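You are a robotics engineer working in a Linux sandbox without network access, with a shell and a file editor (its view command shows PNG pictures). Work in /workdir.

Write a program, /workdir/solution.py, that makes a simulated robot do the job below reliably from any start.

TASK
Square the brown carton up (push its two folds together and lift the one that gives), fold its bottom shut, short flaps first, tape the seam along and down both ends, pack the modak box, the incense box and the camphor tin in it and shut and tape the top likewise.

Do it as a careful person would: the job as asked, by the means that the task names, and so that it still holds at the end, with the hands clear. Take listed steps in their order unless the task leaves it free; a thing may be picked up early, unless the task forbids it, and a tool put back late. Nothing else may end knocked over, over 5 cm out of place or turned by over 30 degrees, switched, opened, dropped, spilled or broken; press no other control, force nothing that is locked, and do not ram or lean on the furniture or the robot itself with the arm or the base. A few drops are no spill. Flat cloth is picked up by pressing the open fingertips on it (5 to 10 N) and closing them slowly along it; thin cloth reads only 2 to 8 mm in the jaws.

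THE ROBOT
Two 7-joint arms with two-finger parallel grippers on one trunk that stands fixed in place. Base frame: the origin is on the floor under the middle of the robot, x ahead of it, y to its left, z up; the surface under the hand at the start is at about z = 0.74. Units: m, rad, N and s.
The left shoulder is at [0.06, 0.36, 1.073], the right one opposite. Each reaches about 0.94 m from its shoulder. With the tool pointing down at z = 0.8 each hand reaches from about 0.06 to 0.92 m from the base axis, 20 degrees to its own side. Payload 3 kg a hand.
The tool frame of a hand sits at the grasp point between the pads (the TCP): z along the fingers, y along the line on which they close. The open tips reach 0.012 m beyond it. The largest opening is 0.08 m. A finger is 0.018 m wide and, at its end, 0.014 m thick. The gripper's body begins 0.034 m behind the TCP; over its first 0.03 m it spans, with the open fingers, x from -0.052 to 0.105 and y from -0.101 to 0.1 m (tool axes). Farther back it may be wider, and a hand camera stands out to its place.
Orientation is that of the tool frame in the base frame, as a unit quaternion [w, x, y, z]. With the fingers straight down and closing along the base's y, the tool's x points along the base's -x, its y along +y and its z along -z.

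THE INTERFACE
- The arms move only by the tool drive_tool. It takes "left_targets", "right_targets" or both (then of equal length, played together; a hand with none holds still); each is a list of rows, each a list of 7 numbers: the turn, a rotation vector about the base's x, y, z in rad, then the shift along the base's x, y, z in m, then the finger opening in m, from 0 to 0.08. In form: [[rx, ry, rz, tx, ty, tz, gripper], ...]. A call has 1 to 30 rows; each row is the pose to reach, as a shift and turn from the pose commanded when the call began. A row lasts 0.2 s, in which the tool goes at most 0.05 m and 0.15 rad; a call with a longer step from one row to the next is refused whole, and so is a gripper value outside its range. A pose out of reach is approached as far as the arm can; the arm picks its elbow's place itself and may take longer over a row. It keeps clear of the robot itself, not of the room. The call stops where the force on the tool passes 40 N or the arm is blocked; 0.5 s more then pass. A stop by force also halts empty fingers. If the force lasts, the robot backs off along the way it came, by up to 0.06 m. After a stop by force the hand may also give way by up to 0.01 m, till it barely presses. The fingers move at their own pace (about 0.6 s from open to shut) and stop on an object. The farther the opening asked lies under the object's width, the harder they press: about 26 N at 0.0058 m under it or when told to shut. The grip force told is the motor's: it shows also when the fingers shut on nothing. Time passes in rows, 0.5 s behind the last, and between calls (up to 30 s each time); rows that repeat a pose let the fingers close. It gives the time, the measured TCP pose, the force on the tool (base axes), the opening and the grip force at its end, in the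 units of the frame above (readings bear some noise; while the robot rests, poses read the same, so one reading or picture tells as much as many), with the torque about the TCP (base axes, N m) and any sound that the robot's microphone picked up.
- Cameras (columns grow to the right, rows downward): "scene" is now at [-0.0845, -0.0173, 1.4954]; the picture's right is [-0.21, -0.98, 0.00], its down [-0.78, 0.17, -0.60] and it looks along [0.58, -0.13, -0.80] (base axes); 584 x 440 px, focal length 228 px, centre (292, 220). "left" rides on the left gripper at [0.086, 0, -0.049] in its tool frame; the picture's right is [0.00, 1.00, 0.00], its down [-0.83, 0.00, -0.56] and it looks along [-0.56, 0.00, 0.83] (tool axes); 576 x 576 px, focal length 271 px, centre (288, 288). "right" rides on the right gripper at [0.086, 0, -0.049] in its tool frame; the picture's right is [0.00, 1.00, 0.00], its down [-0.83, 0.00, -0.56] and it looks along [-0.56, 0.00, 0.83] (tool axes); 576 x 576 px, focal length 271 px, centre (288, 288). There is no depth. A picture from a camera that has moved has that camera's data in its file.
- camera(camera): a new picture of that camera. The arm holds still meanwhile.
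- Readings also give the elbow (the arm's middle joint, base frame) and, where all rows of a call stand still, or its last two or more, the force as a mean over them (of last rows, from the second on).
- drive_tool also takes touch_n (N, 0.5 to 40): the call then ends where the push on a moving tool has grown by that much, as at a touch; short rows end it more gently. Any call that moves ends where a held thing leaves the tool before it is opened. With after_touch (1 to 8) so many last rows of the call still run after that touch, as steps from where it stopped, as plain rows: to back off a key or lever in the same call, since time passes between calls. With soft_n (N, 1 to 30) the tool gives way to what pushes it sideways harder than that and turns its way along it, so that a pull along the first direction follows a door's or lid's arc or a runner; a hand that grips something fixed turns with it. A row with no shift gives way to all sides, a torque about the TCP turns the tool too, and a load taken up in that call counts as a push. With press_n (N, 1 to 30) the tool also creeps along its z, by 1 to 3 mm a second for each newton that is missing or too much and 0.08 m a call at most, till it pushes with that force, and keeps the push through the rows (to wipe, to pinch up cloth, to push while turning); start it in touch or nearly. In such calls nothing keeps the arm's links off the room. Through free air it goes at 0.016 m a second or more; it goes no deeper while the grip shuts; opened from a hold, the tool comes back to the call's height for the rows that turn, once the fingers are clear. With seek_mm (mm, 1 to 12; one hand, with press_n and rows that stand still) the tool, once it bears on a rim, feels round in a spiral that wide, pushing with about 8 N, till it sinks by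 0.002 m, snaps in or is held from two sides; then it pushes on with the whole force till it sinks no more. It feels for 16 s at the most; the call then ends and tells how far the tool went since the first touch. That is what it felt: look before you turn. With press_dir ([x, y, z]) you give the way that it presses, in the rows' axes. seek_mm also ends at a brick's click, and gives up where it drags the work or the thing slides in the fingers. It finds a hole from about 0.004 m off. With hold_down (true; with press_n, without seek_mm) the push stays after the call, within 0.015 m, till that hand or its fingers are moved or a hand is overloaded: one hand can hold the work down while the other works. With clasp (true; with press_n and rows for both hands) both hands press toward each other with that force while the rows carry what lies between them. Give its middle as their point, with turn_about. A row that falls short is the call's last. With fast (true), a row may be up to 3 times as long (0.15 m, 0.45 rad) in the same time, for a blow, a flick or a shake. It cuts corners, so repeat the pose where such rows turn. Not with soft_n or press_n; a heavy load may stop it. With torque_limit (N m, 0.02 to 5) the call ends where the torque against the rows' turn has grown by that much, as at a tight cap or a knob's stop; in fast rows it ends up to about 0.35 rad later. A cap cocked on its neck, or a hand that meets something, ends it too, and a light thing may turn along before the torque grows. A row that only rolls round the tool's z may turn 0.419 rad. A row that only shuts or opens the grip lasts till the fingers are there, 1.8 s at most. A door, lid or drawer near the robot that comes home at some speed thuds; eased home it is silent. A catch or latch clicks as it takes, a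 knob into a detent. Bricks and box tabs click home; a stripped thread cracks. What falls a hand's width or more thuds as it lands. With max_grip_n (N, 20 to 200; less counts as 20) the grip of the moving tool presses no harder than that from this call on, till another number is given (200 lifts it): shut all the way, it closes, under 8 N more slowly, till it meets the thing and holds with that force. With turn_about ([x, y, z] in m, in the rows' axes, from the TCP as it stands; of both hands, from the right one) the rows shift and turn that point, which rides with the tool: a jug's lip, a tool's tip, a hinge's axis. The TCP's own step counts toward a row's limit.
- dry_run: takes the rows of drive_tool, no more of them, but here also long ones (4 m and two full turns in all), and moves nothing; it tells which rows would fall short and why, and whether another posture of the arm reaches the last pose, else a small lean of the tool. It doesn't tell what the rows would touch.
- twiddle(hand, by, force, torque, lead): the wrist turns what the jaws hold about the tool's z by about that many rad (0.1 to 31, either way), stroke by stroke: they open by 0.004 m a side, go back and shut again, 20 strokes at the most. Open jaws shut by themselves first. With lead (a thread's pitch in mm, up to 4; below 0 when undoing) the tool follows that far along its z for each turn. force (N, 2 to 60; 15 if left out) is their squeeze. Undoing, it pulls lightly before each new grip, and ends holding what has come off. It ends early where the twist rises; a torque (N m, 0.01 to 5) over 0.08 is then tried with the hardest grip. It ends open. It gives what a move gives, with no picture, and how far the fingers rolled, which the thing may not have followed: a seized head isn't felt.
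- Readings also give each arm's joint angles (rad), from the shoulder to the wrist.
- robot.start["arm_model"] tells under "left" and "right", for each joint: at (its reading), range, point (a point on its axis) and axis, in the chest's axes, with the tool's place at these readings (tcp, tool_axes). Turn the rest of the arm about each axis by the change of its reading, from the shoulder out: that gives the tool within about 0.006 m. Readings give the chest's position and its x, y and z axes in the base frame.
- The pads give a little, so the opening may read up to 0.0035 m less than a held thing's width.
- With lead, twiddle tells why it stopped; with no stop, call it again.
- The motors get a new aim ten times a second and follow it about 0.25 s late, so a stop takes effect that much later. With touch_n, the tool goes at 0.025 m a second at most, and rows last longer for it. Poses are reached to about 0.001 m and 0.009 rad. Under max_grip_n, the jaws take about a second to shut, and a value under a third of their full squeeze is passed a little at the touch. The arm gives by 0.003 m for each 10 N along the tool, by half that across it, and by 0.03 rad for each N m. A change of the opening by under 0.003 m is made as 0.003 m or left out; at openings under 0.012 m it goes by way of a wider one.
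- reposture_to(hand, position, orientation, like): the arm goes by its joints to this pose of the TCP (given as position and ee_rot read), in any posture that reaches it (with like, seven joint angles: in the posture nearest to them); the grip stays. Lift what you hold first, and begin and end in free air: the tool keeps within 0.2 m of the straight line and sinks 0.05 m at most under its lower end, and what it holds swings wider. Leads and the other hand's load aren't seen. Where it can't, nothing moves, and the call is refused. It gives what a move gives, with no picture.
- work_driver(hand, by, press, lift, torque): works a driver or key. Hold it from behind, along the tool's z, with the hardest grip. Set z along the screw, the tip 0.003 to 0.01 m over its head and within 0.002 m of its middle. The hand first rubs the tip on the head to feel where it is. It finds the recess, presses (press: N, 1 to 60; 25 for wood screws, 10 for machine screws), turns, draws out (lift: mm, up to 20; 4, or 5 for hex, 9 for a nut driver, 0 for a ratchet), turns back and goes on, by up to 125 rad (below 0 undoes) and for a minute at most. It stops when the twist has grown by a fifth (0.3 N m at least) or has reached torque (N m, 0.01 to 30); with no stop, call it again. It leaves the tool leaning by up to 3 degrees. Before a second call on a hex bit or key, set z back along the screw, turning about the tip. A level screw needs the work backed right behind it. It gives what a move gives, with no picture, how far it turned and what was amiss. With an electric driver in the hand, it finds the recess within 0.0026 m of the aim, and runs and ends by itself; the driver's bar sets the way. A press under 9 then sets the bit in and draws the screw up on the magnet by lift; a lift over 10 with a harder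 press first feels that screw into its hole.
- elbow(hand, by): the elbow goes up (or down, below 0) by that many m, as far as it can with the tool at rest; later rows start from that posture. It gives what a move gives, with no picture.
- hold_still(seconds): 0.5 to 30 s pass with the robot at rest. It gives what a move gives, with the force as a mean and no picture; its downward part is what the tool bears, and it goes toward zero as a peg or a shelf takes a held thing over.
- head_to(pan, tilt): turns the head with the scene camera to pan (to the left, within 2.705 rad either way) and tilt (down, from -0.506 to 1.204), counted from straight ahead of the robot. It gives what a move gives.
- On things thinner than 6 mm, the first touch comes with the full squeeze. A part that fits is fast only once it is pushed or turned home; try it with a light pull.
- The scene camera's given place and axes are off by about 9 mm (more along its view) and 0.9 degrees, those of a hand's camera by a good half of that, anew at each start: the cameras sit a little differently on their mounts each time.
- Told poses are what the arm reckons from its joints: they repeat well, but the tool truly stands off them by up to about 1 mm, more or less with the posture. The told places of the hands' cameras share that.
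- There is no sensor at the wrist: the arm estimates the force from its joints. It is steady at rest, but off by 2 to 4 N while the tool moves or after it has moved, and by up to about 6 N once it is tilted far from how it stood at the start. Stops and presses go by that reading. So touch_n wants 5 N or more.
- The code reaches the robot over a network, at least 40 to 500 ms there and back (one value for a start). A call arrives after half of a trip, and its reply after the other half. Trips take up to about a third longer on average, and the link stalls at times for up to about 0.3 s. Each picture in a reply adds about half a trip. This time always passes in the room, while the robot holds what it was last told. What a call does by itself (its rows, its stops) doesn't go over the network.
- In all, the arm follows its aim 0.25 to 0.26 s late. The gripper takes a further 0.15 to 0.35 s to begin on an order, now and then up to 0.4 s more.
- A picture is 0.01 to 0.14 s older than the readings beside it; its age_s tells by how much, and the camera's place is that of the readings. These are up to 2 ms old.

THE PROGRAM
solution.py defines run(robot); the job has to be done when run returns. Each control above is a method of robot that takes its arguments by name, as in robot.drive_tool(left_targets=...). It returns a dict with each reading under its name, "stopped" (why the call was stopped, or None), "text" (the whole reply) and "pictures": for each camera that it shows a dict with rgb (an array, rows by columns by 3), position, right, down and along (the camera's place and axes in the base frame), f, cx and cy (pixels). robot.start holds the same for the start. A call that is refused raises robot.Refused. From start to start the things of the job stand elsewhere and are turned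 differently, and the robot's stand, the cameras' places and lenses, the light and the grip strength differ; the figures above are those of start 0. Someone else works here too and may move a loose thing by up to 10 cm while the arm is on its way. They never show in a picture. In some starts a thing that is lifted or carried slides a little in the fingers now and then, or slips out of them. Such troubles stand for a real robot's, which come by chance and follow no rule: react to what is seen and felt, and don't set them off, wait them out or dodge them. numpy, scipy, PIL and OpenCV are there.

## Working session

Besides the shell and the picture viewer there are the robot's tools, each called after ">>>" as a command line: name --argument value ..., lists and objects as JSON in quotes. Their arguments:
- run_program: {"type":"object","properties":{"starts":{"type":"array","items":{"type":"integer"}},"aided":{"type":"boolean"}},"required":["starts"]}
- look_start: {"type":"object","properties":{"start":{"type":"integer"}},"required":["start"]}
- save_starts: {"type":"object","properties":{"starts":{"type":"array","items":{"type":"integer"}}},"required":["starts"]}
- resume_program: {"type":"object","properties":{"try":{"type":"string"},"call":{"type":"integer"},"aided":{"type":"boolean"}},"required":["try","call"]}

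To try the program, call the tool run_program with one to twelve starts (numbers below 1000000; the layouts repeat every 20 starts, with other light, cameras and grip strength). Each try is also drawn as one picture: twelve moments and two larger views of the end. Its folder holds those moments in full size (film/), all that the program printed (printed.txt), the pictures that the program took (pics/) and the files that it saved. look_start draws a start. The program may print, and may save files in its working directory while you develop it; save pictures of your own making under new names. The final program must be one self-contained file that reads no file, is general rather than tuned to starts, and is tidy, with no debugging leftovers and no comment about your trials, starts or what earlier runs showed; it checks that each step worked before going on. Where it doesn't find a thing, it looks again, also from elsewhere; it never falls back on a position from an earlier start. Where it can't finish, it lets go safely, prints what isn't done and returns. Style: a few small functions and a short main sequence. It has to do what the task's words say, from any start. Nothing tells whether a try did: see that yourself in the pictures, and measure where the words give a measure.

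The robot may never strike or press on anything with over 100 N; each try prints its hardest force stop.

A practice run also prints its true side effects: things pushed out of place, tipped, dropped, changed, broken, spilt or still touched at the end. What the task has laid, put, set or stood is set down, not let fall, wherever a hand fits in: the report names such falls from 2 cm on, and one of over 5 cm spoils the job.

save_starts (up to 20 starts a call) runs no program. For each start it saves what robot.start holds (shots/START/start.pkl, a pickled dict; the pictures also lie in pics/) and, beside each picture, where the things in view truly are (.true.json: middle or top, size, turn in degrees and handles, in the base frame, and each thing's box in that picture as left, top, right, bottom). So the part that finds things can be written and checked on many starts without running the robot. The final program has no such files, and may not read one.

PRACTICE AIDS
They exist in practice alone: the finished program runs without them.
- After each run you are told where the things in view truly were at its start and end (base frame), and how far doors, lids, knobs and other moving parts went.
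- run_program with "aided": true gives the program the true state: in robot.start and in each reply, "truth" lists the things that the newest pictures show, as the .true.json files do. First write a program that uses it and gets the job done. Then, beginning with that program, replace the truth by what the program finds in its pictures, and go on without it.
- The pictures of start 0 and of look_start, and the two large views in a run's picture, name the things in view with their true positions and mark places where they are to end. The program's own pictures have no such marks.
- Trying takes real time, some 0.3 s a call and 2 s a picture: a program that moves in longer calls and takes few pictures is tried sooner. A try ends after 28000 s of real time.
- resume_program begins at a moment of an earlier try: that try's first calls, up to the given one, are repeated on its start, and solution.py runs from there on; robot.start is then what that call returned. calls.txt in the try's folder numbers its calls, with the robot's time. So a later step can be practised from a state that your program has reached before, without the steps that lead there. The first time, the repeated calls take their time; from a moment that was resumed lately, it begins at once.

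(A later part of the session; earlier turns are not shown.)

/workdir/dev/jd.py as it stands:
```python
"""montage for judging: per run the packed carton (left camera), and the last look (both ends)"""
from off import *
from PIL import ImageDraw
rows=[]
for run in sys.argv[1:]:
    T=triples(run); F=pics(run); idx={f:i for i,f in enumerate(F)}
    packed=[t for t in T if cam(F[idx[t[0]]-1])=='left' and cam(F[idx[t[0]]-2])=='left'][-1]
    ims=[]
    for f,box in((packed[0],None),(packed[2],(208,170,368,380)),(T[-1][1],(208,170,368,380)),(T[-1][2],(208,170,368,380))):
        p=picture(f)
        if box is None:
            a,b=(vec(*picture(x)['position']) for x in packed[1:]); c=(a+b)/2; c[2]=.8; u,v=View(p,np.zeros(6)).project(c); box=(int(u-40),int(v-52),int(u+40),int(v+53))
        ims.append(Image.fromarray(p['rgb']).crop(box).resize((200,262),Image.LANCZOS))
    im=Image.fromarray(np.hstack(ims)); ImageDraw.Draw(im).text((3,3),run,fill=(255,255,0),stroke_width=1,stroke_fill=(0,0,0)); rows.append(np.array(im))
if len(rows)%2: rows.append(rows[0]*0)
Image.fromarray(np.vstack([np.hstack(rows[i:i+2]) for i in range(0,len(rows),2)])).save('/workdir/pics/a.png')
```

>>> run_program --starts '[110,111,112,113,114,115,116,117,118,119]'

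```text
start 110: the program ran to its end; ended at 969 s after 483 calls; force stops 0; side effects: none; picture: runs/087_start110/film.png
truly, at the start (base frame, m): modak box middle [0.319, 0.129, 0.76], turned -103.0 degrees; brown carton inside top [0.378, -0.129, 0.813], turned -69.0 degrees; incense box middle [0.431, 0.085, 0.755], turned -93.0 degrees; camphor tin middle [0.551, 0.123, 0.757], turned -62.0 degrees; carton leaflet middle [0.753, -0.173, 0.873], turned -101.0 degrees; brown carton back top flap middle [0.546, -0.214, 0.751], turned to 0.0 degrees (shut 90.0, open 0.0); brown carton left top flap middle [0.481, -0.057, 0.748], turned to 0.0 degrees (shut 90.0, open 0.0); brown carton back wall middle [0.468, -0.245, 0.751], turned to 178.0 degrees (shut 90.0, open 0.0); brown carton front top flap middle [0.495, -0.084, 0.742], turned to 0.0 degrees (shut 90.0, open 0.0); brown carton back bottom flap middle [0.39, -0.275, 0.751], turned to 0.0 degrees (shut 90.0, open 0.0); red tape gun middle [0.423, -0.498, 0.769], turned 2.0 degrees; brown carton left wall middle [0.406, -0.086, 0.748], turned to 2.0 degrees (shut 90.0, open 0.0); brown carton front bottom flap middle [0.339, -0.145, 0.742], turned to 0.0 degrees (shut 90.0, open 0.0); brown carton left bottom flap middle [0.332, -0.115, 0.748], turned to 0.0 degrees (shut 90.0, open 0.0)
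truly, at the end (base frame, m): brown carton middle [0.476, -0.208, 0.79], turned -123.0 degrees; red tape gun middle [0.424, -0.497, 0.769], turned 1.0 degrees; brown carton right top flap middle [0.377, -0.227, 0.834], turned to 89.9 degrees (shut 90.0, open 0.0); brown carton right wall middle [0.359, -0.257, 0.79], turned to 87.2 degrees (shut 90.0, open 0.0); brown carton left top flap middle [0.451, -0.117, 0.834], turned to 89.9 degrees (shut 90.0, open 0.0); brown carton left wall middle [0.468, -0.086, 0.79], turned to 87.2 degrees (shut 90.0, open 0.0); brown carton front top flap middle [0.446, -0.188, 0.838], turned to 90.2 degrees (shut 90.0, open 0.0); brown carton back top flap middle [0.381, -0.155, 0.838], turned to 90.2 degrees (shut 90.0, open 0.0); brown carton back wall middle [0.351, -0.136, 0.79], turned to 92.8 degrees (shut 90.0, open 0.0)
truly, parts that move: brown carton back top flap turns from 90 (shut) to 0 (open) degrees: 0 at the start, -94.8 to 90.3 on the way, 90.2 at the end; brown carton left top flap turns from 90 (shut) to 0 (open) degrees: 0 at the start, -1.2 to 106.2 on the way, 89.9 at the end; brown carton back wall turns from 90 (shut) to 0 (open) degrees: 178 at the start, 45 to 178 on the way, 92.8 at the end; brown carton front top flap turns from 90 (shut) to 0 (open) degrees: 0 at the start, -98.6 to 90.3 on the way, 90.2 at the end; brown carton back bottom flap turns from 90 (shut) to 0 (open) degrees: 0 at the start, -10 to 90.3 on the way, 90 at the end; brown carton left wall turns from 90 (shut) to 0 (open) degrees: 2 at the start, 2 to 135 on the way, 87.2 at the end; brown carton front bottom flap turns from 90 (shut) to 0 (open) degrees: 0 at the start, -1.1 to 90.3 on the way, 90 at the end; brown carton left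 bottom flap turns from 90 (shut) to 0 (open) degrees: 0 at the start, -8.1 to 109.1 on the way, 89.7 at the end
Mishap: stopped in row 9 (right hand): the held thing left the tool; the commanded pose is now the measured one
The carton is packed and taped.

start 111: the program ran to its end; ended at 811 s after 448 calls; force stops 0; side effects: none; picture: runs/087_start111/film.png
truly, at the start (base frame, m): brown carton middle [0.499, -0.183, 0.742], turned -105.0 degrees; modak box middle [0.384, 0.079, 0.76], turned -87.0 degrees; brown carton inside top [0.458, -0.172, 0.813], turned -105.0 degrees; incense box middle [0.51, 0.056, 0.755], turned -101.0 degrees; camphor tin middle [0.628, 0.097, 0.757], turned -106.0 degrees; brown carton back wall middle [0.463, -0.318, 0.751], turned to 178.0 degrees (shut 90.0, open 0.0); brown carton back bottom flap middle [0.382, -0.297, 0.751], turned to 0.0 degrees (shut 90.0, open 0.0); brown carton back top flap middle [0.544, -0.34, 0.751], turned to 0.0 degrees (shut 90.0, open 0.0); brown carton front bottom flap middle [0.418, -0.162, 0.742], turned to 0.0 degrees (shut 90.0, open 0.0); brown carton left wall middle [0.507, -0.154, 0.748], turned to 2.0 degrees (shut 90.0, open 0.0); brown carton left bottom flap middle [0.429, -0.133, 0.748], turned to 0.0 degrees (shut 90.0, open 0.0); brown carton front top flap middle [0.58, -0.205, 0.742], turned to 0.0 degrees (shut 90.0, open 0.0); brown carton left top flap middle [0.584, -0.175, 0.748], turned to 0.0 degrees (shut 90.0, open 0.0); red tape gun middle [0.497, -0.55, 0.769], turned 11.0 degrees
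truly, at the end (base frame, m): brown carton middle [0.48, -0.237, 0.79], turned -125.0 degrees; red tape gun middle [0.497, -0.55, 0.769], turned 11.0 degrees; brown carton right top flap middle [0.381, -0.253, 0.834], turned to 89.9 degrees (shut 90.0, open 0.0); brown carton right wall middle [0.362, -0.283, 0.79], turned to 87.4 degrees (shut 90.0, open 0.0); brown carton front top flap middle [0.451, -0.217, 0.838], turned to 90.2 degrees (shut 90.0, open 0.0); brown carton back top flap middle [0.388, -0.181, 0.838], turned to 90.2 degrees (shut 90.0, open 0.0); brown carton left top flap middle [0.458, -0.145, 0.834], turned to 89.9 degrees (shut 90.0, open 0.0); brown carton left wall middle [0.477, -0.115, 0.79], turned to 87.4 degrees (shut 90.0, open 0.0)
truly, parts that move: brown carton back wall turns from 90 (shut) to 0 (open) degrees: 178 at the start, 45 to 178 on the way, 92.6 at the end; brown carton back bottom flap turns from 90 (shut) to 0 (open) degrees: 0 at the start, -11.6 to 90.3 on the way, 90 at the end; brown carton back top flap turns from 90 (shut) to 0 (open) degrees: 0 at the start, -95.7 to 90.3 on the way, 90.2 at the end; brown carton front bottom flap turns from 90 (shut) to 0 (open) degrees: 0 at the start, -1 to 90.3 on the way, 90 at the end; brown carton left wall turns from 90 (shut) to 0 (open) degrees: 2 at the start, 2 to 135 on the way, 87.4 at the end; brown carton left bottom flap turns from 90 (shut) to 0 (open) degrees: 0 at the start, -8.3 to 105.2 on the way, 89.7 at the end; brown carton front top flap turns from 90 (shut) to 0 (open) degrees: 0 at the start, -98.5 to 90.3 on the way, 90.2 at the end; brown carton left top flap turns from 90 (shut) to 0 (open) degrees: 0 at the start, -1.9 to 105.6 on the way, 89.9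 at the end
The carton is packed and taped.

start 112: the program ran to its end; ended at 913 s after 447 calls; force stops 0; side effects: none; picture: runs/087_start112/film.png
truly, at the start (base frame, m): brown carton middle [0.562, -0.044, 0.742], turned -96.0 degrees; modak box middle [0.482, 0.169, 0.76], turned -89.0 degrees; brown carton inside top [0.52, -0.039, 0.813], turned -96.0 degrees; incense box middle [0.558, 0.148, 0.755], turned -79.0 degrees; camphor tin middle [0.688, 0.173, 0.757], turned -123.0 degrees; brown carton back top flap middle [0.631, -0.191, 0.751], turned to 0.0 degrees (shut 90.0, open 0.0); brown carton back wall middle [0.548, -0.183, 0.751], turned to 178.0 degrees (shut 90.0, open 0.0); brown carton back bottom flap middle [0.465, -0.174, 0.751], turned to 0.0 degrees (shut 90.0, open 0.0); brown carton front top flap middle [0.646, -0.052, 0.742], turned to 0.0 degrees (shut 90.0, open 0.0); carton leaflet middle [0.858, -0.105, 0.873], turned -100.0 degrees; red tape gun middle [0.556, -0.453, 0.769], turned 19.0 degrees; brown carton left top flap middle [0.645, -0.022, 0.748], turned to 0.0 degrees (shut 90.0, open 0.0); brown carton left bottom flap middle [0.486, -0.006, 0.748], turned to 0.0 degrees (shut 90.0, open 0.0); brown carton left wall middle [0.565, -0.014, 0.748], turned to 2.0 degrees (shut 90.0, open 0.0); brown carton front bottom flap middle [0.479, -0.035, 0.742], turned to 0.0 degrees (shut 90.0, open 0.0)
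truly, at the end (base frame, m): brown carton middle [0.526, -0.208, 0.79], turned -123.0 degrees; red tape gun middle [0.558, -0.454, 0.769], turned 19.0 degrees; brown carton right top flap middle [0.426, -0.225, 0.834], turned to 89.9 degrees (shut 90.0, open 0.0); brown carton right wall middle [0.408, -0.256, 0.79], turned to 87.5 degrees (shut 90.0, open 0.0); brown carton left top flap middle [0.501, -0.116, 0.834], turned to 89.9 degrees (shut 90.0, open 0.0); brown carton front top flap middle [0.496, -0.188, 0.838], turned to 90.2 degrees (shut 90.0, open 0.0); brown carton left wall middle [0.52, -0.086, 0.79], turned to 87.5 degrees (shut 90.0, open 0.0); brown carton back top flap middle [0.432, -0.154, 0.838], turned to 90.2 degrees (shut 90.0, open 0.0); brown carton back wall middle [0.402, -0.134, 0.79], turned to 92.5 degrees (shut 90.0, open 0.0)
truly, parts that move: brown carton back top flap turns from 90 (shut) to 0 (open) degrees: 0 at the start, -95.9 to 90.3 on the way, 90.2 at the end; brown carton back wall turns from 90 (shut) to 0 (open) degrees: 178 at the start, 45 to 178 on the way, 92.5 at the end; brown carton back bottom flap turns from 90 (shut) to 0 (open) degrees: 0 at the start, -9.6 to 90.3 on the way, 90 at the end; brown carton front top flap turns from 90 (shut) to 0 (open) degrees: 0 at the start, -96.4 to 90.3 on the way, 90.2 at the end; brown carton left top flap turns from 90 (shut) to 0 (open) degrees: 0 at the start, -1.1 to 107 on the way, 89.9 at the end; brown carton left bottom flap turns from 90 (shut) to 0 (open) degrees: 0 at the start, -7.4 to 110.6 on the way, 89.7 at the end; brown carton left wall turns from 90 (shut) to 0 (open) degrees: 2 at the start, 2 to 135 on the way, 87.5 at the end; brown carton front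 bottom flap turns from 90 (shut) to 0 (open) degrees: 0 at the start, -1 to 90.3 on the way, 90 at the end
The carton is packed and taped.

start 113: the program ran to its end; ended at 864 s after 454 calls; force stops 0; side effects: none; picture: runs/087_start113/film.png
truly, at the start (base frame, m): modak box middle [0.308, 0.122, 0.76], turned -85.0 degrees; brown carton inside top [0.346, -0.093, 0.813], turned -99.0 degrees; incense box middle [0.406, 0.157, 0.755], turned -124.0 degrees; camphor tin middle [0.519, 0.191, 0.757], turned -81.0 degrees; carton leaflet middle [0.717, -0.147, 0.873], turned -89.0 degrees; brown carton back top flap middle [0.45, -0.25, 0.751], turned to 0.0 degrees (shut 90.0, open 0.0); brown carton front top flap middle [0.471, -0.111, 0.742], turned to 0.0 degrees (shut 90.0, open 0.0); brown carton left top flap middle [0.472, -0.081, 0.748], turned to 0.0 degrees (shut 90.0, open 0.0); brown carton back wall middle [0.367, -0.237, 0.751], turned to 178.0 degrees (shut 90.0, open 0.0); brown carton left wall middle [0.393, -0.069, 0.748], turned to 2.0 degrees (shut 90.0, open 0.0); red tape gun middle [0.434, -0.441, 0.769], turned 15.0 degrees; brown carton back bottom flap middle [0.284, -0.225, 0.751], turned to 0.0 degrees (shut 90.0, open 0.0); brown carton left bottom flap middle [0.314, -0.057, 0.748], turned to 0.0 degrees (shut 90.0, open 0.0)
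truly, at the end (base frame, m): brown carton middle [0.441, -0.206, 0.79], turned -123.0 degrees; red tape gun middle [0.436, -0.443, 0.769], turned 14.0 degrees; brown carton right top flap middle [0.342, -0.224, 0.834], turned to 89.9 degrees (shut 90.0, open 0.0); brown carton left top flap middle [0.416, -0.114, 0.834], turned to 89.9 degrees (shut 90.0, open 0.0); brown carton right wall middle [0.324, -0.255, 0.79], turned to 87.6 degrees (shut 90.0, open 0.0); brown carton left wall middle [0.434, -0.083, 0.79], turned to 87.6 degrees (shut 90.0, open 0.0); brown carton front top flap middle [0.411, -0.186, 0.838], turned to 90.2 degrees (shut 90.0, open 0.0); brown carton back top flap middle [0.347, -0.152, 0.838], turned to 90.2 degrees (shut 90.0, open 0.0)
truly, parts that move: brown carton back top flap turns from 90 (shut) to 0 (open) degrees: 0 at the start, -96.7 to 90.3 on the way, 90.2 at the end; brown carton front top flap turns from 90 (shut) to 0 (open) degrees: 0 at the start, -98.2 to 90.3 on the way, 90.2 at the end; brown carton left top flap turns from 90 (shut) to 0 (open) degrees: 0 at the start, -1.1 to 107.8 on the way, 89.9 at the end; brown carton back wall turns from 90 (shut) to 0 (open) degrees: 178 at the start, 45 to 178 on the way, 92.4 at the end; brown carton left wall turns from 90 (shut) to 0 (open) degrees: 2 at the start, 2 to 135 on the way, 87.6 at the end; brown carton back bottom flap turns from 90 (shut) to 0 (open) degrees: 0 at the start, -9.7 to 90.3 on the way, 90 at the end; brown carton left bottom flap turns from 90 (shut) to 0 (open) degrees: 0 at the start, -5.8 to 109 on the way, 89.7 at the end; brown carton front bottom flap turns from 90 (shut) to 0 (open) degrees: 0 at the start, -2.2 to 90.3 on the way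, 90 at the end
The carton is packed and taped.

start 114: the program ran to its end; ended at 762 s after 446 calls; force stops 0; side effects: none; picture: runs/087_start114/film.png
truly, at the start (base frame, m): brown carton middle [0.381, -0.066, 0.742], turned -70.0 degrees; modak box middle [0.304, 0.124, 0.76], turned -84.0 degrees; brown carton inside top [0.341, -0.081, 0.813], turned -70.0 degrees; incense box middle [0.424, 0.174, 0.755], turned -103.0 degrees; camphor tin middle [0.51, 0.179, 0.757], turned -79.0 degrees; carton leaflet middle [0.739, -0.135, 0.873], turned -94.0 degrees; brown carton back top flap middle [0.507, -0.17, 0.751], turned to 0.0 degrees (shut 90.0, open 0.0); brown carton back wall middle [0.428, -0.198, 0.751], turned to 178.0 degrees (shut 90.0, open 0.0); brown carton left top flap middle [0.446, -0.011, 0.748], turned to 0.0 degrees (shut 90.0, open 0.0); red tape gun middle [0.425, -0.444, 0.769], turned 17.0 degrees; brown carton front top flap middle [0.46, -0.038, 0.742], turned to 0.0 degrees (shut 90.0, open 0.0); brown carton left wall middle [0.371, -0.038, 0.748], turned to 2.0 degrees (shut 90.0, open 0.0); brown carton back bottom flap middle [0.349, -0.227, 0.751], turned to 0.0 degrees (shut 90.0, open 0.0)
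truly, at the end (base frame, m): brown carton middle [0.443, -0.206, 0.79], turned -122.0 degrees; red tape gun middle [0.426, -0.443, 0.769], turned 17.0 degrees; brown carton right top flap middle [0.344, -0.225, 0.834], turned to 89.9 degrees (shut 90.0, open 0.0); brown carton left top flap middle [0.417, -0.115, 0.834], turned to 89.9 degrees (shut 90.0, open 0.0); brown carton right wall middle [0.326, -0.256, 0.79], turned to 87.5 degrees (shut 90.0, open 0.0); brown carton left wall middle [0.435, -0.084, 0.79], turned to 87.5 degrees (shut 90.0, open 0.0); brown carton front top flap middle [0.412, -0.187, 0.838], turned to 90.2 degrees (shut 90.0, open 0.0); brown carton back top flap middle [0.348, -0.153, 0.838], turned to 90.2 degrees (shut 90.0, open 0.0)
truly, parts that move: brown carton back top flap turns from 90 (shut) to 0 (open) degrees: 0 at the start, -96 to 90.3 on the way, 90.2 at the end; brown carton back wall turns from 90 (shut) to 0 (open) degrees: 178 at the start, 45 to 178 on the way, 92.5 at the end; brown carton left top flap turns from 90 (shut) to 0 (open) degrees: 0 at the start, -1.5 to 107.7 on the way, 89.9 at the end; brown carton front top flap turns from 90 (shut) to 0 (open) degrees: 0 at the start, -99.8 to 90.3 on the way, 90.2 at the end; brown carton left wall turns from 90 (shut) to 0 (open) degrees: 2 at the start, 2 to 135 on the way, 87.5 at the end; brown carton back bottom flap turns from 90 (shut) to 0 (open) degrees: 0 at the start, -9.6 to 90.3 on the way, 90 at the end; brown carton left bottom flap turns from 90 (shut) to 0 (open) degrees: 0 at the start, -8.1 to 107.3 on the way, 89.7 at the end; brown carton front bottom flap turns from 90 (shut) to 0 (open) degrees: 0 at the start, -0.7 to 90.3 on the way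, 90 at the end
The carton is packed and taped.

start 115: the program ran to its end; ended at 837 s after 441 calls; force stops 0; side effects: none; picture: runs/087_start115/film.png
truly, at the start (base frame, m): modak box middle [0.37, 0.11, 0.76], turned -90.0 degrees; brown carton inside top [0.417, -0.13, 0.813], turned -90.0 degrees; incense box middle [0.47, 0.11, 0.755], turned -90.0 degrees; camphor tin middle [0.57, 0.11, 0.757], turned -90.0 degrees; brown carton back top flap middle [0.543, -0.27, 0.751], turned to 0.0 degrees (shut 90.0, open 0.0); carton leaflet middle [0.76, -0.18, 0.873], turned -90.0 degrees; brown carton back wall middle [0.46, -0.27, 0.751], turned to 178.0 degrees (shut 90.0, open 0.0); red tape gun middle [0.47, -0.5, 0.769], turned 10.0 degrees; brown carton front top flap middle [0.543, -0.13, 0.742], turned to 0.0 degrees (shut 90.0, open 0.0); brown carton left top flap middle [0.539, -0.1, 0.748], turned to 0.0 degrees (shut 90.0, open 0.0); brown carton back bottom flap middle [0.376, -0.27, 0.751], turned to 0.0 degrees (shut 90.0, open 0.0); brown carton left wall middle [0.46, -0.1, 0.748], turned to 2.0 degrees (shut 90.0, open 0.0); brown carton front bottom flap middle [0.376, -0.13, 0.742], turned to 0.0 degrees (shut 90.0, open 0.0); brown carton left bottom flap middle [0.38, -0.1, 0.748], turned to 0.0 degrees (shut 90.0, open 0.0)
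truly, at the end (base frame, m): brown carton middle [0.441, -0.207, 0.79], turned -124.0 degrees; red tape gun middle [0.471, -0.501, 0.769], turned 10.0 degrees; brown carton right top flap middle [0.342, -0.224, 0.834], turned to 89.9 degrees (shut 90.0, open 0.0); brown carton left top flap middle [0.418, -0.116, 0.834], turned to 89.9 degrees (shut 90.0, open 0.0); brown carton right wall middle [0.323, -0.254, 0.79], turned to 87.6 degrees (shut 90.0, open 0.0); brown carton left wall middle [0.436, -0.085, 0.79], turned to 87.6 degrees (shut 90.0, open 0.0); brown carton front top flap middle [0.411, -0.188, 0.838], turned to 90.2 degrees (shut 90.0, open 0.0); brown carton back top flap middle [0.348, -0.152, 0.838], turned to 90.2 degrees (shut 90.0, open 0.0)
truly, parts that move: brown carton back top flap turns from 90 (shut) to 0 (open) degrees: 0 at the start, -95.4 to 90.3 on the way, 90.2 at the end; brown carton back wall turns from 90 (shut) to 0 (open) degrees: 178 at the start, 45 to 178 on the way, 92.4 at the end; brown carton front top flap turns from 90 (shut) to 0 (open) degrees: 0 at the start, -99.7 to 90.3 on the way, 90.2 at the end; brown carton left top flap turns from 90 (shut) to 0 (open) degrees: 0 at the start, -1.7 to 105.7 on the way, 89.9 at the end; brown carton back bottom flap turns from 90 (shut) to 0 (open) degrees: 0 at the start, -9.2 to 90.3 on the way, 90 at the end; brown carton left wall turns from 90 (shut) to 0 (open) degrees: 2 at the start, 2 to 135 on the way, 87.6 at the end; brown carton front bottom flap turns from 90 (shut) to 0 (open) degrees: 0 at the start, -1.4 to 90.3 on the way, 90 at the end; brown carton left bottom flap turns from 90 (shut) to 0 (open) degrees: 0 at the start, -7.3 to 105.9 on the way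, 89.7 at the end
The carton is packed and taped.

start 116: the program ran to its end; ended at 974 s after 449 calls; force stops 0; side effects: none; picture: runs/087_start116/film.png
truly, at the start (base frame, m): brown carton middle [0.494, -0.102, 0.742], turned -102.0 degrees; modak box middle [0.334, 0.12, 0.76], turned -90.0 degrees; brown carton inside top [0.453, -0.093, 0.813], turned -102.0 degrees; incense box middle [0.507, 0.08, 0.755], turned -90.0 degrees; camphor tin middle [0.589, 0.097, 0.757], turned -51.0 degrees; brown carton back top flap middle [0.546, -0.256, 0.751], turned to 0.0 degrees (shut 90.0, open 0.0); brown carton back wall middle [0.464, -0.238, 0.751], turned to 178.0 degrees (shut 90.0, open 0.0); brown carton back bottom flap middle [0.382, -0.22, 0.751], turned to 0.0 degrees (shut 90.0, open 0.0); brown carton left top flap middle [0.579, -0.089, 0.748], turned to 0.0 degrees (shut 90.0, open 0.0); brown carton left wall middle [0.501, -0.072, 0.748], turned to 2.0 degrees (shut 90.0, open 0.0); red tape gun middle [0.481, -0.502, 0.769], turned 11.0 degrees; brown carton front top flap middle [0.576, -0.12, 0.742], turned to 0.0 degrees (shut 90.0, open 0.0); carton leaflet middle [0.774, -0.176, 0.873], turned -88.0 degrees; brown carton left bottom flap middle [0.423, -0.055, 0.748], turned to 0.0 degrees (shut 90.0, open 0.0); brown carton front bottom flap middle [0.413, -0.083, 0.742], turned to 0.0 degrees (shut 90.0, open 0.0)
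truly, at the end (base frame, m): brown carton middle [0.481, -0.213, 0.79], turned -124.0 degrees; red tape gun middle [0.483, -0.502, 0.769], turned 11.0 degrees; brown carton right top flap middle [0.381, -0.228, 0.834], turned to 89.9 degrees (shut 90.0, open 0.0); brown carton right wall middle [0.362, -0.259, 0.79], turned to 87.4 degrees (shut 90.0, open 0.0); brown carton left top flap middle [0.458, -0.121, 0.834], turned to 89.9 degrees (shut 90.0, open 0.0); brown carton front top flap middle [0.451, -0.192, 0.838], turned to 90.2 degrees (shut 90.0, open 0.0); brown carton left wall middle [0.477, -0.09, 0.79], turned to 87.4 degrees (shut 90.0, open 0.0); brown carton back top flap middle [0.388, -0.157, 0.838], turned to 90.2 degrees (shut 90.0, open 0.0); brown carton back wall middle [0.359, -0.137, 0.79], turned to 92.6 degrees (shut 90.0, open 0.0)
truly, parts that move: brown carton back top flap turns from 90 (shut) to 0 (open) degrees: 0 at the start, -95.9 to 90.3 on the way, 90.2 at the end; brown carton back wall turns from 90 (shut) to 0 (open) degrees: 178 at the start, 45 to 178 on the way, 92.6 at the end; brown carton back bottom flap turns from 90 (shut) to 0 (open) degrees: 0 at the start, -9.8 to 90.3 on the way, 90 at the end; brown carton left top flap turns from 90 (shut) to 0 (open) degrees: 0 at the start, -1.2 to 107.2 on the way, 89.9 at the end; brown carton left wall turns from 90 (shut) to 0 (open) degrees: 2 at the start, 2 to 135 on the way, 87.4 at the end; brown carton front top flap turns from 90 (shut) to 0 (open) degrees: 0 at the start, -98.4 to 90.3 on the way, 90.2 at the end; brown carton left bottom flap turns from 90 (shut) to 0 (open) degrees: 0 at the start, -8.3 to 107.5 on the way, 89.7 at the end; brown carton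 front bottom flap turns from 90 (shut) to 0 (open) degrees: 0 at the start, -1.8 to 90.3 on the way, 90 at the end
The carton is packed and taped.

start 117: the program ran to its end; ended at 762 s after 442 calls; force stops 0; side effects: none; picture: runs/087_start117/film.png
truly, at the start (base frame, m): brown carton middle [0.478, -0.068, 0.742], turned -98.0 degrees; modak box middle [0.425, 0.191, 0.76], turned -101.0 degrees; brown carton inside top [0.436, -0.063, 0.813], turned -98.0 degrees; incense box middle [0.547, 0.202, 0.755], turned -58.0 degrees; camphor tin middle [0.646, 0.209, 0.757], turned -92.0 degrees; brown carton back top flap middle [0.542, -0.218, 0.751], turned to 0.0 degrees (shut 90.0, open 0.0); red tape gun middle [0.512, -0.413, 0.769], turned 18.0 degrees; brown carton back wall middle [0.459, -0.207, 0.751], turned to 178.0 degrees (shut 90.0, open 0.0); carton leaflet middle [0.832, -0.071, 0.873], turned -101.0 degrees; brown carton front top flap middle [0.561, -0.08, 0.742], turned to 0.0 degrees (shut 90.0, open 0.0); brown carton left top flap middle [0.561, -0.049, 0.748], turned to 0.0 degrees (shut 90.0, open 0.0); brown carton back bottom flap middle [0.376, -0.195, 0.751], turned to 0.0 degrees (shut 90.0, open 0.0); brown carton left wall middle [0.482, -0.038, 0.748], turned to 2.0 degrees (shut 90.0, open 0.0); brown carton left bottom flap middle [0.403, -0.028, 0.748], turned to 0.0 degrees (shut 90.0, open 0.0); brown carton front bottom flap middle [0.395, -0.057, 0.742], turned to 0.0 degrees (shut 90.0, open 0.0)
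truly, at the end (base frame, m): brown carton middle [0.471, -0.208, 0.79], turned -124.0 degrees; red tape gun middle [0.512, -0.414, 0.769], turned 19.0 degrees; brown carton right top flap middle [0.371, -0.224, 0.834], turned to 89.9 degrees (shut 90.0, open 0.0); brown carton right wall middle [0.352, -0.254, 0.79], turned to 87.4 degrees (shut 90.0, open 0.0); brown carton left top flap middle [0.448, -0.116, 0.834], turned to 89.9 degrees (shut 90.0, open 0.0); brown carton left wall middle [0.467, -0.085, 0.79], turned to 87.4 degrees (shut 90.0, open 0.0); brown carton front top flap middle [0.441, -0.187, 0.838], turned to 90.2 degrees (shut 90.0, open 0.0); brown carton back top flap middle [0.378, -0.152, 0.838], turned to 90.2 degrees (shut 90.0, open 0.0); brown carton back wall middle [0.348, -0.132, 0.79], turned to 92.6 degrees (shut 90.0, open 0.0)
truly, parts that move: brown carton back top flap turns from 90 (shut) to 0 (open) degrees: 0 at the start, -94.4 to 90.3 on the way, 90.2 at the end; brown carton back wall turns from 90 (shut) to 0 (open) degrees: 178 at the start, 45 to 178 on the way, 92.6 at the end; brown carton front top flap turns from 90 (shut) to 0 (open) degrees: 0 at the start, -98.7 to 90.3 on the way, 90.2 at the end; brown carton left top flap turns from 90 (shut) to 0 (open) degrees: 0 at the start, -1.3 to 103 on the way, 89.9 at the end; brown carton back bottom flap turns from 90 (shut) to 0 (open) degrees: 0 at the start, -9.6 to 90.3 on the way, 90 at the end; brown carton left wall turns from 90 (shut) to 0 (open) degrees: 2 at the start, 2 to 135 on the way, 87.4 at the end; brown carton left bottom flap turns from 90 (shut) to 0 (open) degrees: 0 at the start, -6.3 to 104.5 on the way, 89.7 at the end; brown carton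 front bottom flap turns from 90 (shut) to 0 (open) degrees: 0 at the start, -0.7 to 90.3 on the way, 90 at the end
The carton is packed and taped.

start 118: the program ran to its end; ended at 785 s after 455 calls; force stops 0; side effects: none; picture: runs/087_start118/film.png
truly, at the start (base frame, m): brown carton middle [0.41, -0.18, 0.742], turned -90.0 degrees; modak box middle [0.32, 0.06, 0.76], turned -90.0 degrees; brown carton inside top [0.367, -0.18, 0.813], turned -90.0 degrees; incense box middle [0.42, 0.06, 0.755], turned -90.0 degrees; camphor tin middle [0.52, 0.06, 0.757], turned -90.0 degrees; brown carton back top flap middle [0.493, -0.32, 0.751], turned to 0.0 degrees (shut 90.0, open 0.0); carton leaflet middle [0.71, -0.23, 0.873], turned -90.0 degrees; brown carton back wall middle [0.41, -0.32, 0.751], turned to 178.0 degrees (shut 90.0, open 0.0); brown carton front top flap middle [0.493, -0.18, 0.742], turned to 0.0 degrees (shut 90.0, open 0.0); brown carton left top flap middle [0.489, -0.15, 0.748], turned to 0.0 degrees (shut 90.0, open 0.0); brown carton back bottom flap middle [0.326, -0.32, 0.751], turned to 0.0 degrees (shut 90.0, open 0.0); brown carton left wall middle [0.41, -0.15, 0.748], turned to 2.0 degrees (shut 90.0, open 0.0); red tape gun middle [0.42, -0.55, 0.769], turned 10.0 degrees; brown carton front bottom flap middle [0.326, -0.18, 0.742], turned to 0.0 degrees (shut 90.0, open 0.0); brown carton left bottom flap middle [0.33, -0.15, 0.748], turned to 0.0 degrees (shut 90.0, open 0.0)
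truly, at the end (base frame, m): brown carton middle [0.44, -0.241, 0.79], turned -123.0 degrees; red tape gun middle [0.424, -0.55, 0.769], turned 9.0 degrees; brown carton right top flap middle [0.343, -0.257, 0.834], turned to 89.9 degrees (shut 90.0, open 0.0); brown carton right wall middle [0.324, -0.287, 0.79], turned to 89.7 degrees (shut 90.0, open 0.0); brown carton front top flap middle [0.41, -0.221, 0.838], turned to 90.2 degrees (shut 90.0, open 0.0); brown carton back top flap middle [0.349, -0.182, 0.838], turned to 90.2 degrees (shut 90.0, open 0.0); brown carton left top flap middle [0.416, -0.147, 0.834], turned to 89.9 degrees (shut 90.0, open 0.0); brown carton left wall middle [0.435, -0.117, 0.79], turned to 89.7 degrees (shut 90.0, open 0.0)
truly, parts that move: brown carton back top flap turns from 90 (shut) to 0 (open) degrees: 0 at the start, -95.1 to 90.3 on the way, 90.2 at the end; brown carton back wall turns from 90 (shut) to 0 (open) degrees: 178 at the start, 45 to 178 on the way, 90.3 at the end; brown carton front top flap turns from 90 (shut) to 0 (open) degrees: 0 at the start, -98.4 to 90.3 on the way, 90.2 at the end; brown carton left top flap turns from 90 (shut) to 0 (open) degrees: 0 at the start, -1.1 to 105.1 on the way, 89.9 at the end; brown carton back bottom flap turns from 90 (shut) to 0 (open) degrees: 0 at the start, -10.1 to 90.3 on the way, 90 at the end; brown carton left wall turns from 90 (shut) to 0 (open) degrees: 2 at the start, 2 to 135 on the way, 89.7 at the end; brown carton front bottom flap turns from 90 (shut) to 0 (open) degrees: 0 at the start, -1.6 to 90.3 on the way, 90 at the end; brown carton left bottom flap turns from 90 (shut) to 0 (open) degrees: 0 at the start, -6.8 to 106.3 on the way, 89.7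 at the end
The carton is packed and taped.

start 119: the program ran to its end; ended at 788 s after 447 calls; force stops 0; side effects: none; picture: runs/087_start119/film.png
truly, at the start (base frame, m): brown carton middle [0.488, -0.058, 0.742], turned -96.0 degrees; modak box middle [0.346, 0.135, 0.76], turned -65.0 degrees; brown carton inside top [0.446, -0.053, 0.813], turned -96.0 degrees; incense box middle [0.444, 0.121, 0.755], turned -102.0 degrees; camphor tin middle [0.555, 0.2, 0.757], turned -92.0 degrees; carton leaflet middle [0.781, -0.147, 0.873], turned -83.0 degrees; brown carton back top flap middle [0.556, -0.206, 0.751], turned to 0.0 degrees (shut 90.0, open 0.0); brown carton back wall middle [0.472, -0.197, 0.751], turned to 178.0 degrees (shut 90.0, open 0.0); brown carton front top flap middle [0.571, -0.067, 0.742], turned to 0.0 degrees (shut 90.0, open 0.0); brown carton left top flap middle [0.571, -0.037, 0.748], turned to 0.0 degrees (shut 90.0, open 0.0); brown carton left wall middle [0.491, -0.028, 0.748], turned to 2.0 degrees (shut 90.0, open 0.0); brown carton left bottom flap middle [0.412, -0.019, 0.748], turned to 0.0 degrees (shut 90.0, open 0.0); brown carton back bottom flap middle [0.389, -0.187, 0.751], turned to 0.0 degrees (shut 90.0, open 0.0); red tape gun middle [0.455, -0.427, 0.769], turned 1.0 degrees; brown carton front bottom flap middle [0.405, -0.048, 0.742], turned to 0.0 degrees (shut 90.0, open 0.0)
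truly, at the end (base frame, m): brown carton middle [0.48, -0.205, 0.79], turned -123.0 degrees; red tape gun middle [0.455, -0.429, 0.769], turned 1.0 degrees; brown carton right top flap middle [0.381, -0.223, 0.834], turned to 89.9 degrees (shut 90.0, open 0.0); brown carton right wall middle [0.363, -0.254, 0.79], turned to 87.4 degrees (shut 90.0, open 0.0); brown carton left top flap middle [0.456, -0.114, 0.834], turned to 89.9 degrees (shut 90.0, open 0.0); brown carton left wall middle [0.474, -0.083, 0.79], turned to 87.3 degrees (shut 90.0, open 0.0); brown carton front top flap middle [0.45, -0.185, 0.838], turned to 90.2 degrees (shut 90.0, open 0.0); brown carton back top flap middle [0.386, -0.151, 0.838], turned to 90.2 degrees (shut 90.0, open 0.0); brown carton back wall middle [0.356, -0.132, 0.79], turned to 92.7 degrees (shut 90.0, open 0.0)
truly, parts that move: brown carton back top flap turns from 90 (shut) to 0 (open) degrees: 0 at the start, -97.1 to 90.3 on the way, 90.2 at the end; brown carton back wall turns from 90 (shut) to 0 (open) degrees: 178 at the start, 45 to 178 on the way, 92.7 at the end; brown carton front top flap turns from 90 (shut) to 0 (open) degrees: 0 at the start, -98.4 to 90.3 on the way, 90.2 at the end; brown carton left top flap turns from 90 (shut) to 0 (open) degrees: 0 at the start, -1.4 to 107.9 on the way, 89.9 at the end; brown carton left wall turns from 90 (shut) to 0 (open) degrees: 2 at the start, 2 to 135 on the way, 87.3 at the end; brown carton left bottom flap turns from 90 (shut) to 0 (open) degrees: 0 at the start, -8.2 to 109.6 on the way, 89.7 at the end; brown carton back bottom flap turns from 90 (shut) to 0 (open) degrees: 0 at the start, -9.1 to 90.3 on the way, 90 at the end; brown carton front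 bottom flap turns from 90 (shut) to 0 (open) degrees: 0 at the start, -1.7 to 90.3 on the way, 90 at the end
The carton is packed and taped.
```

```bash
cd /workdir/dev; cp ../solution.py sol_087.py.bak; python3 jd.py 087_start11{0,1,2,3,4,5,6,7,8,9}
```

```text
(no output)
```

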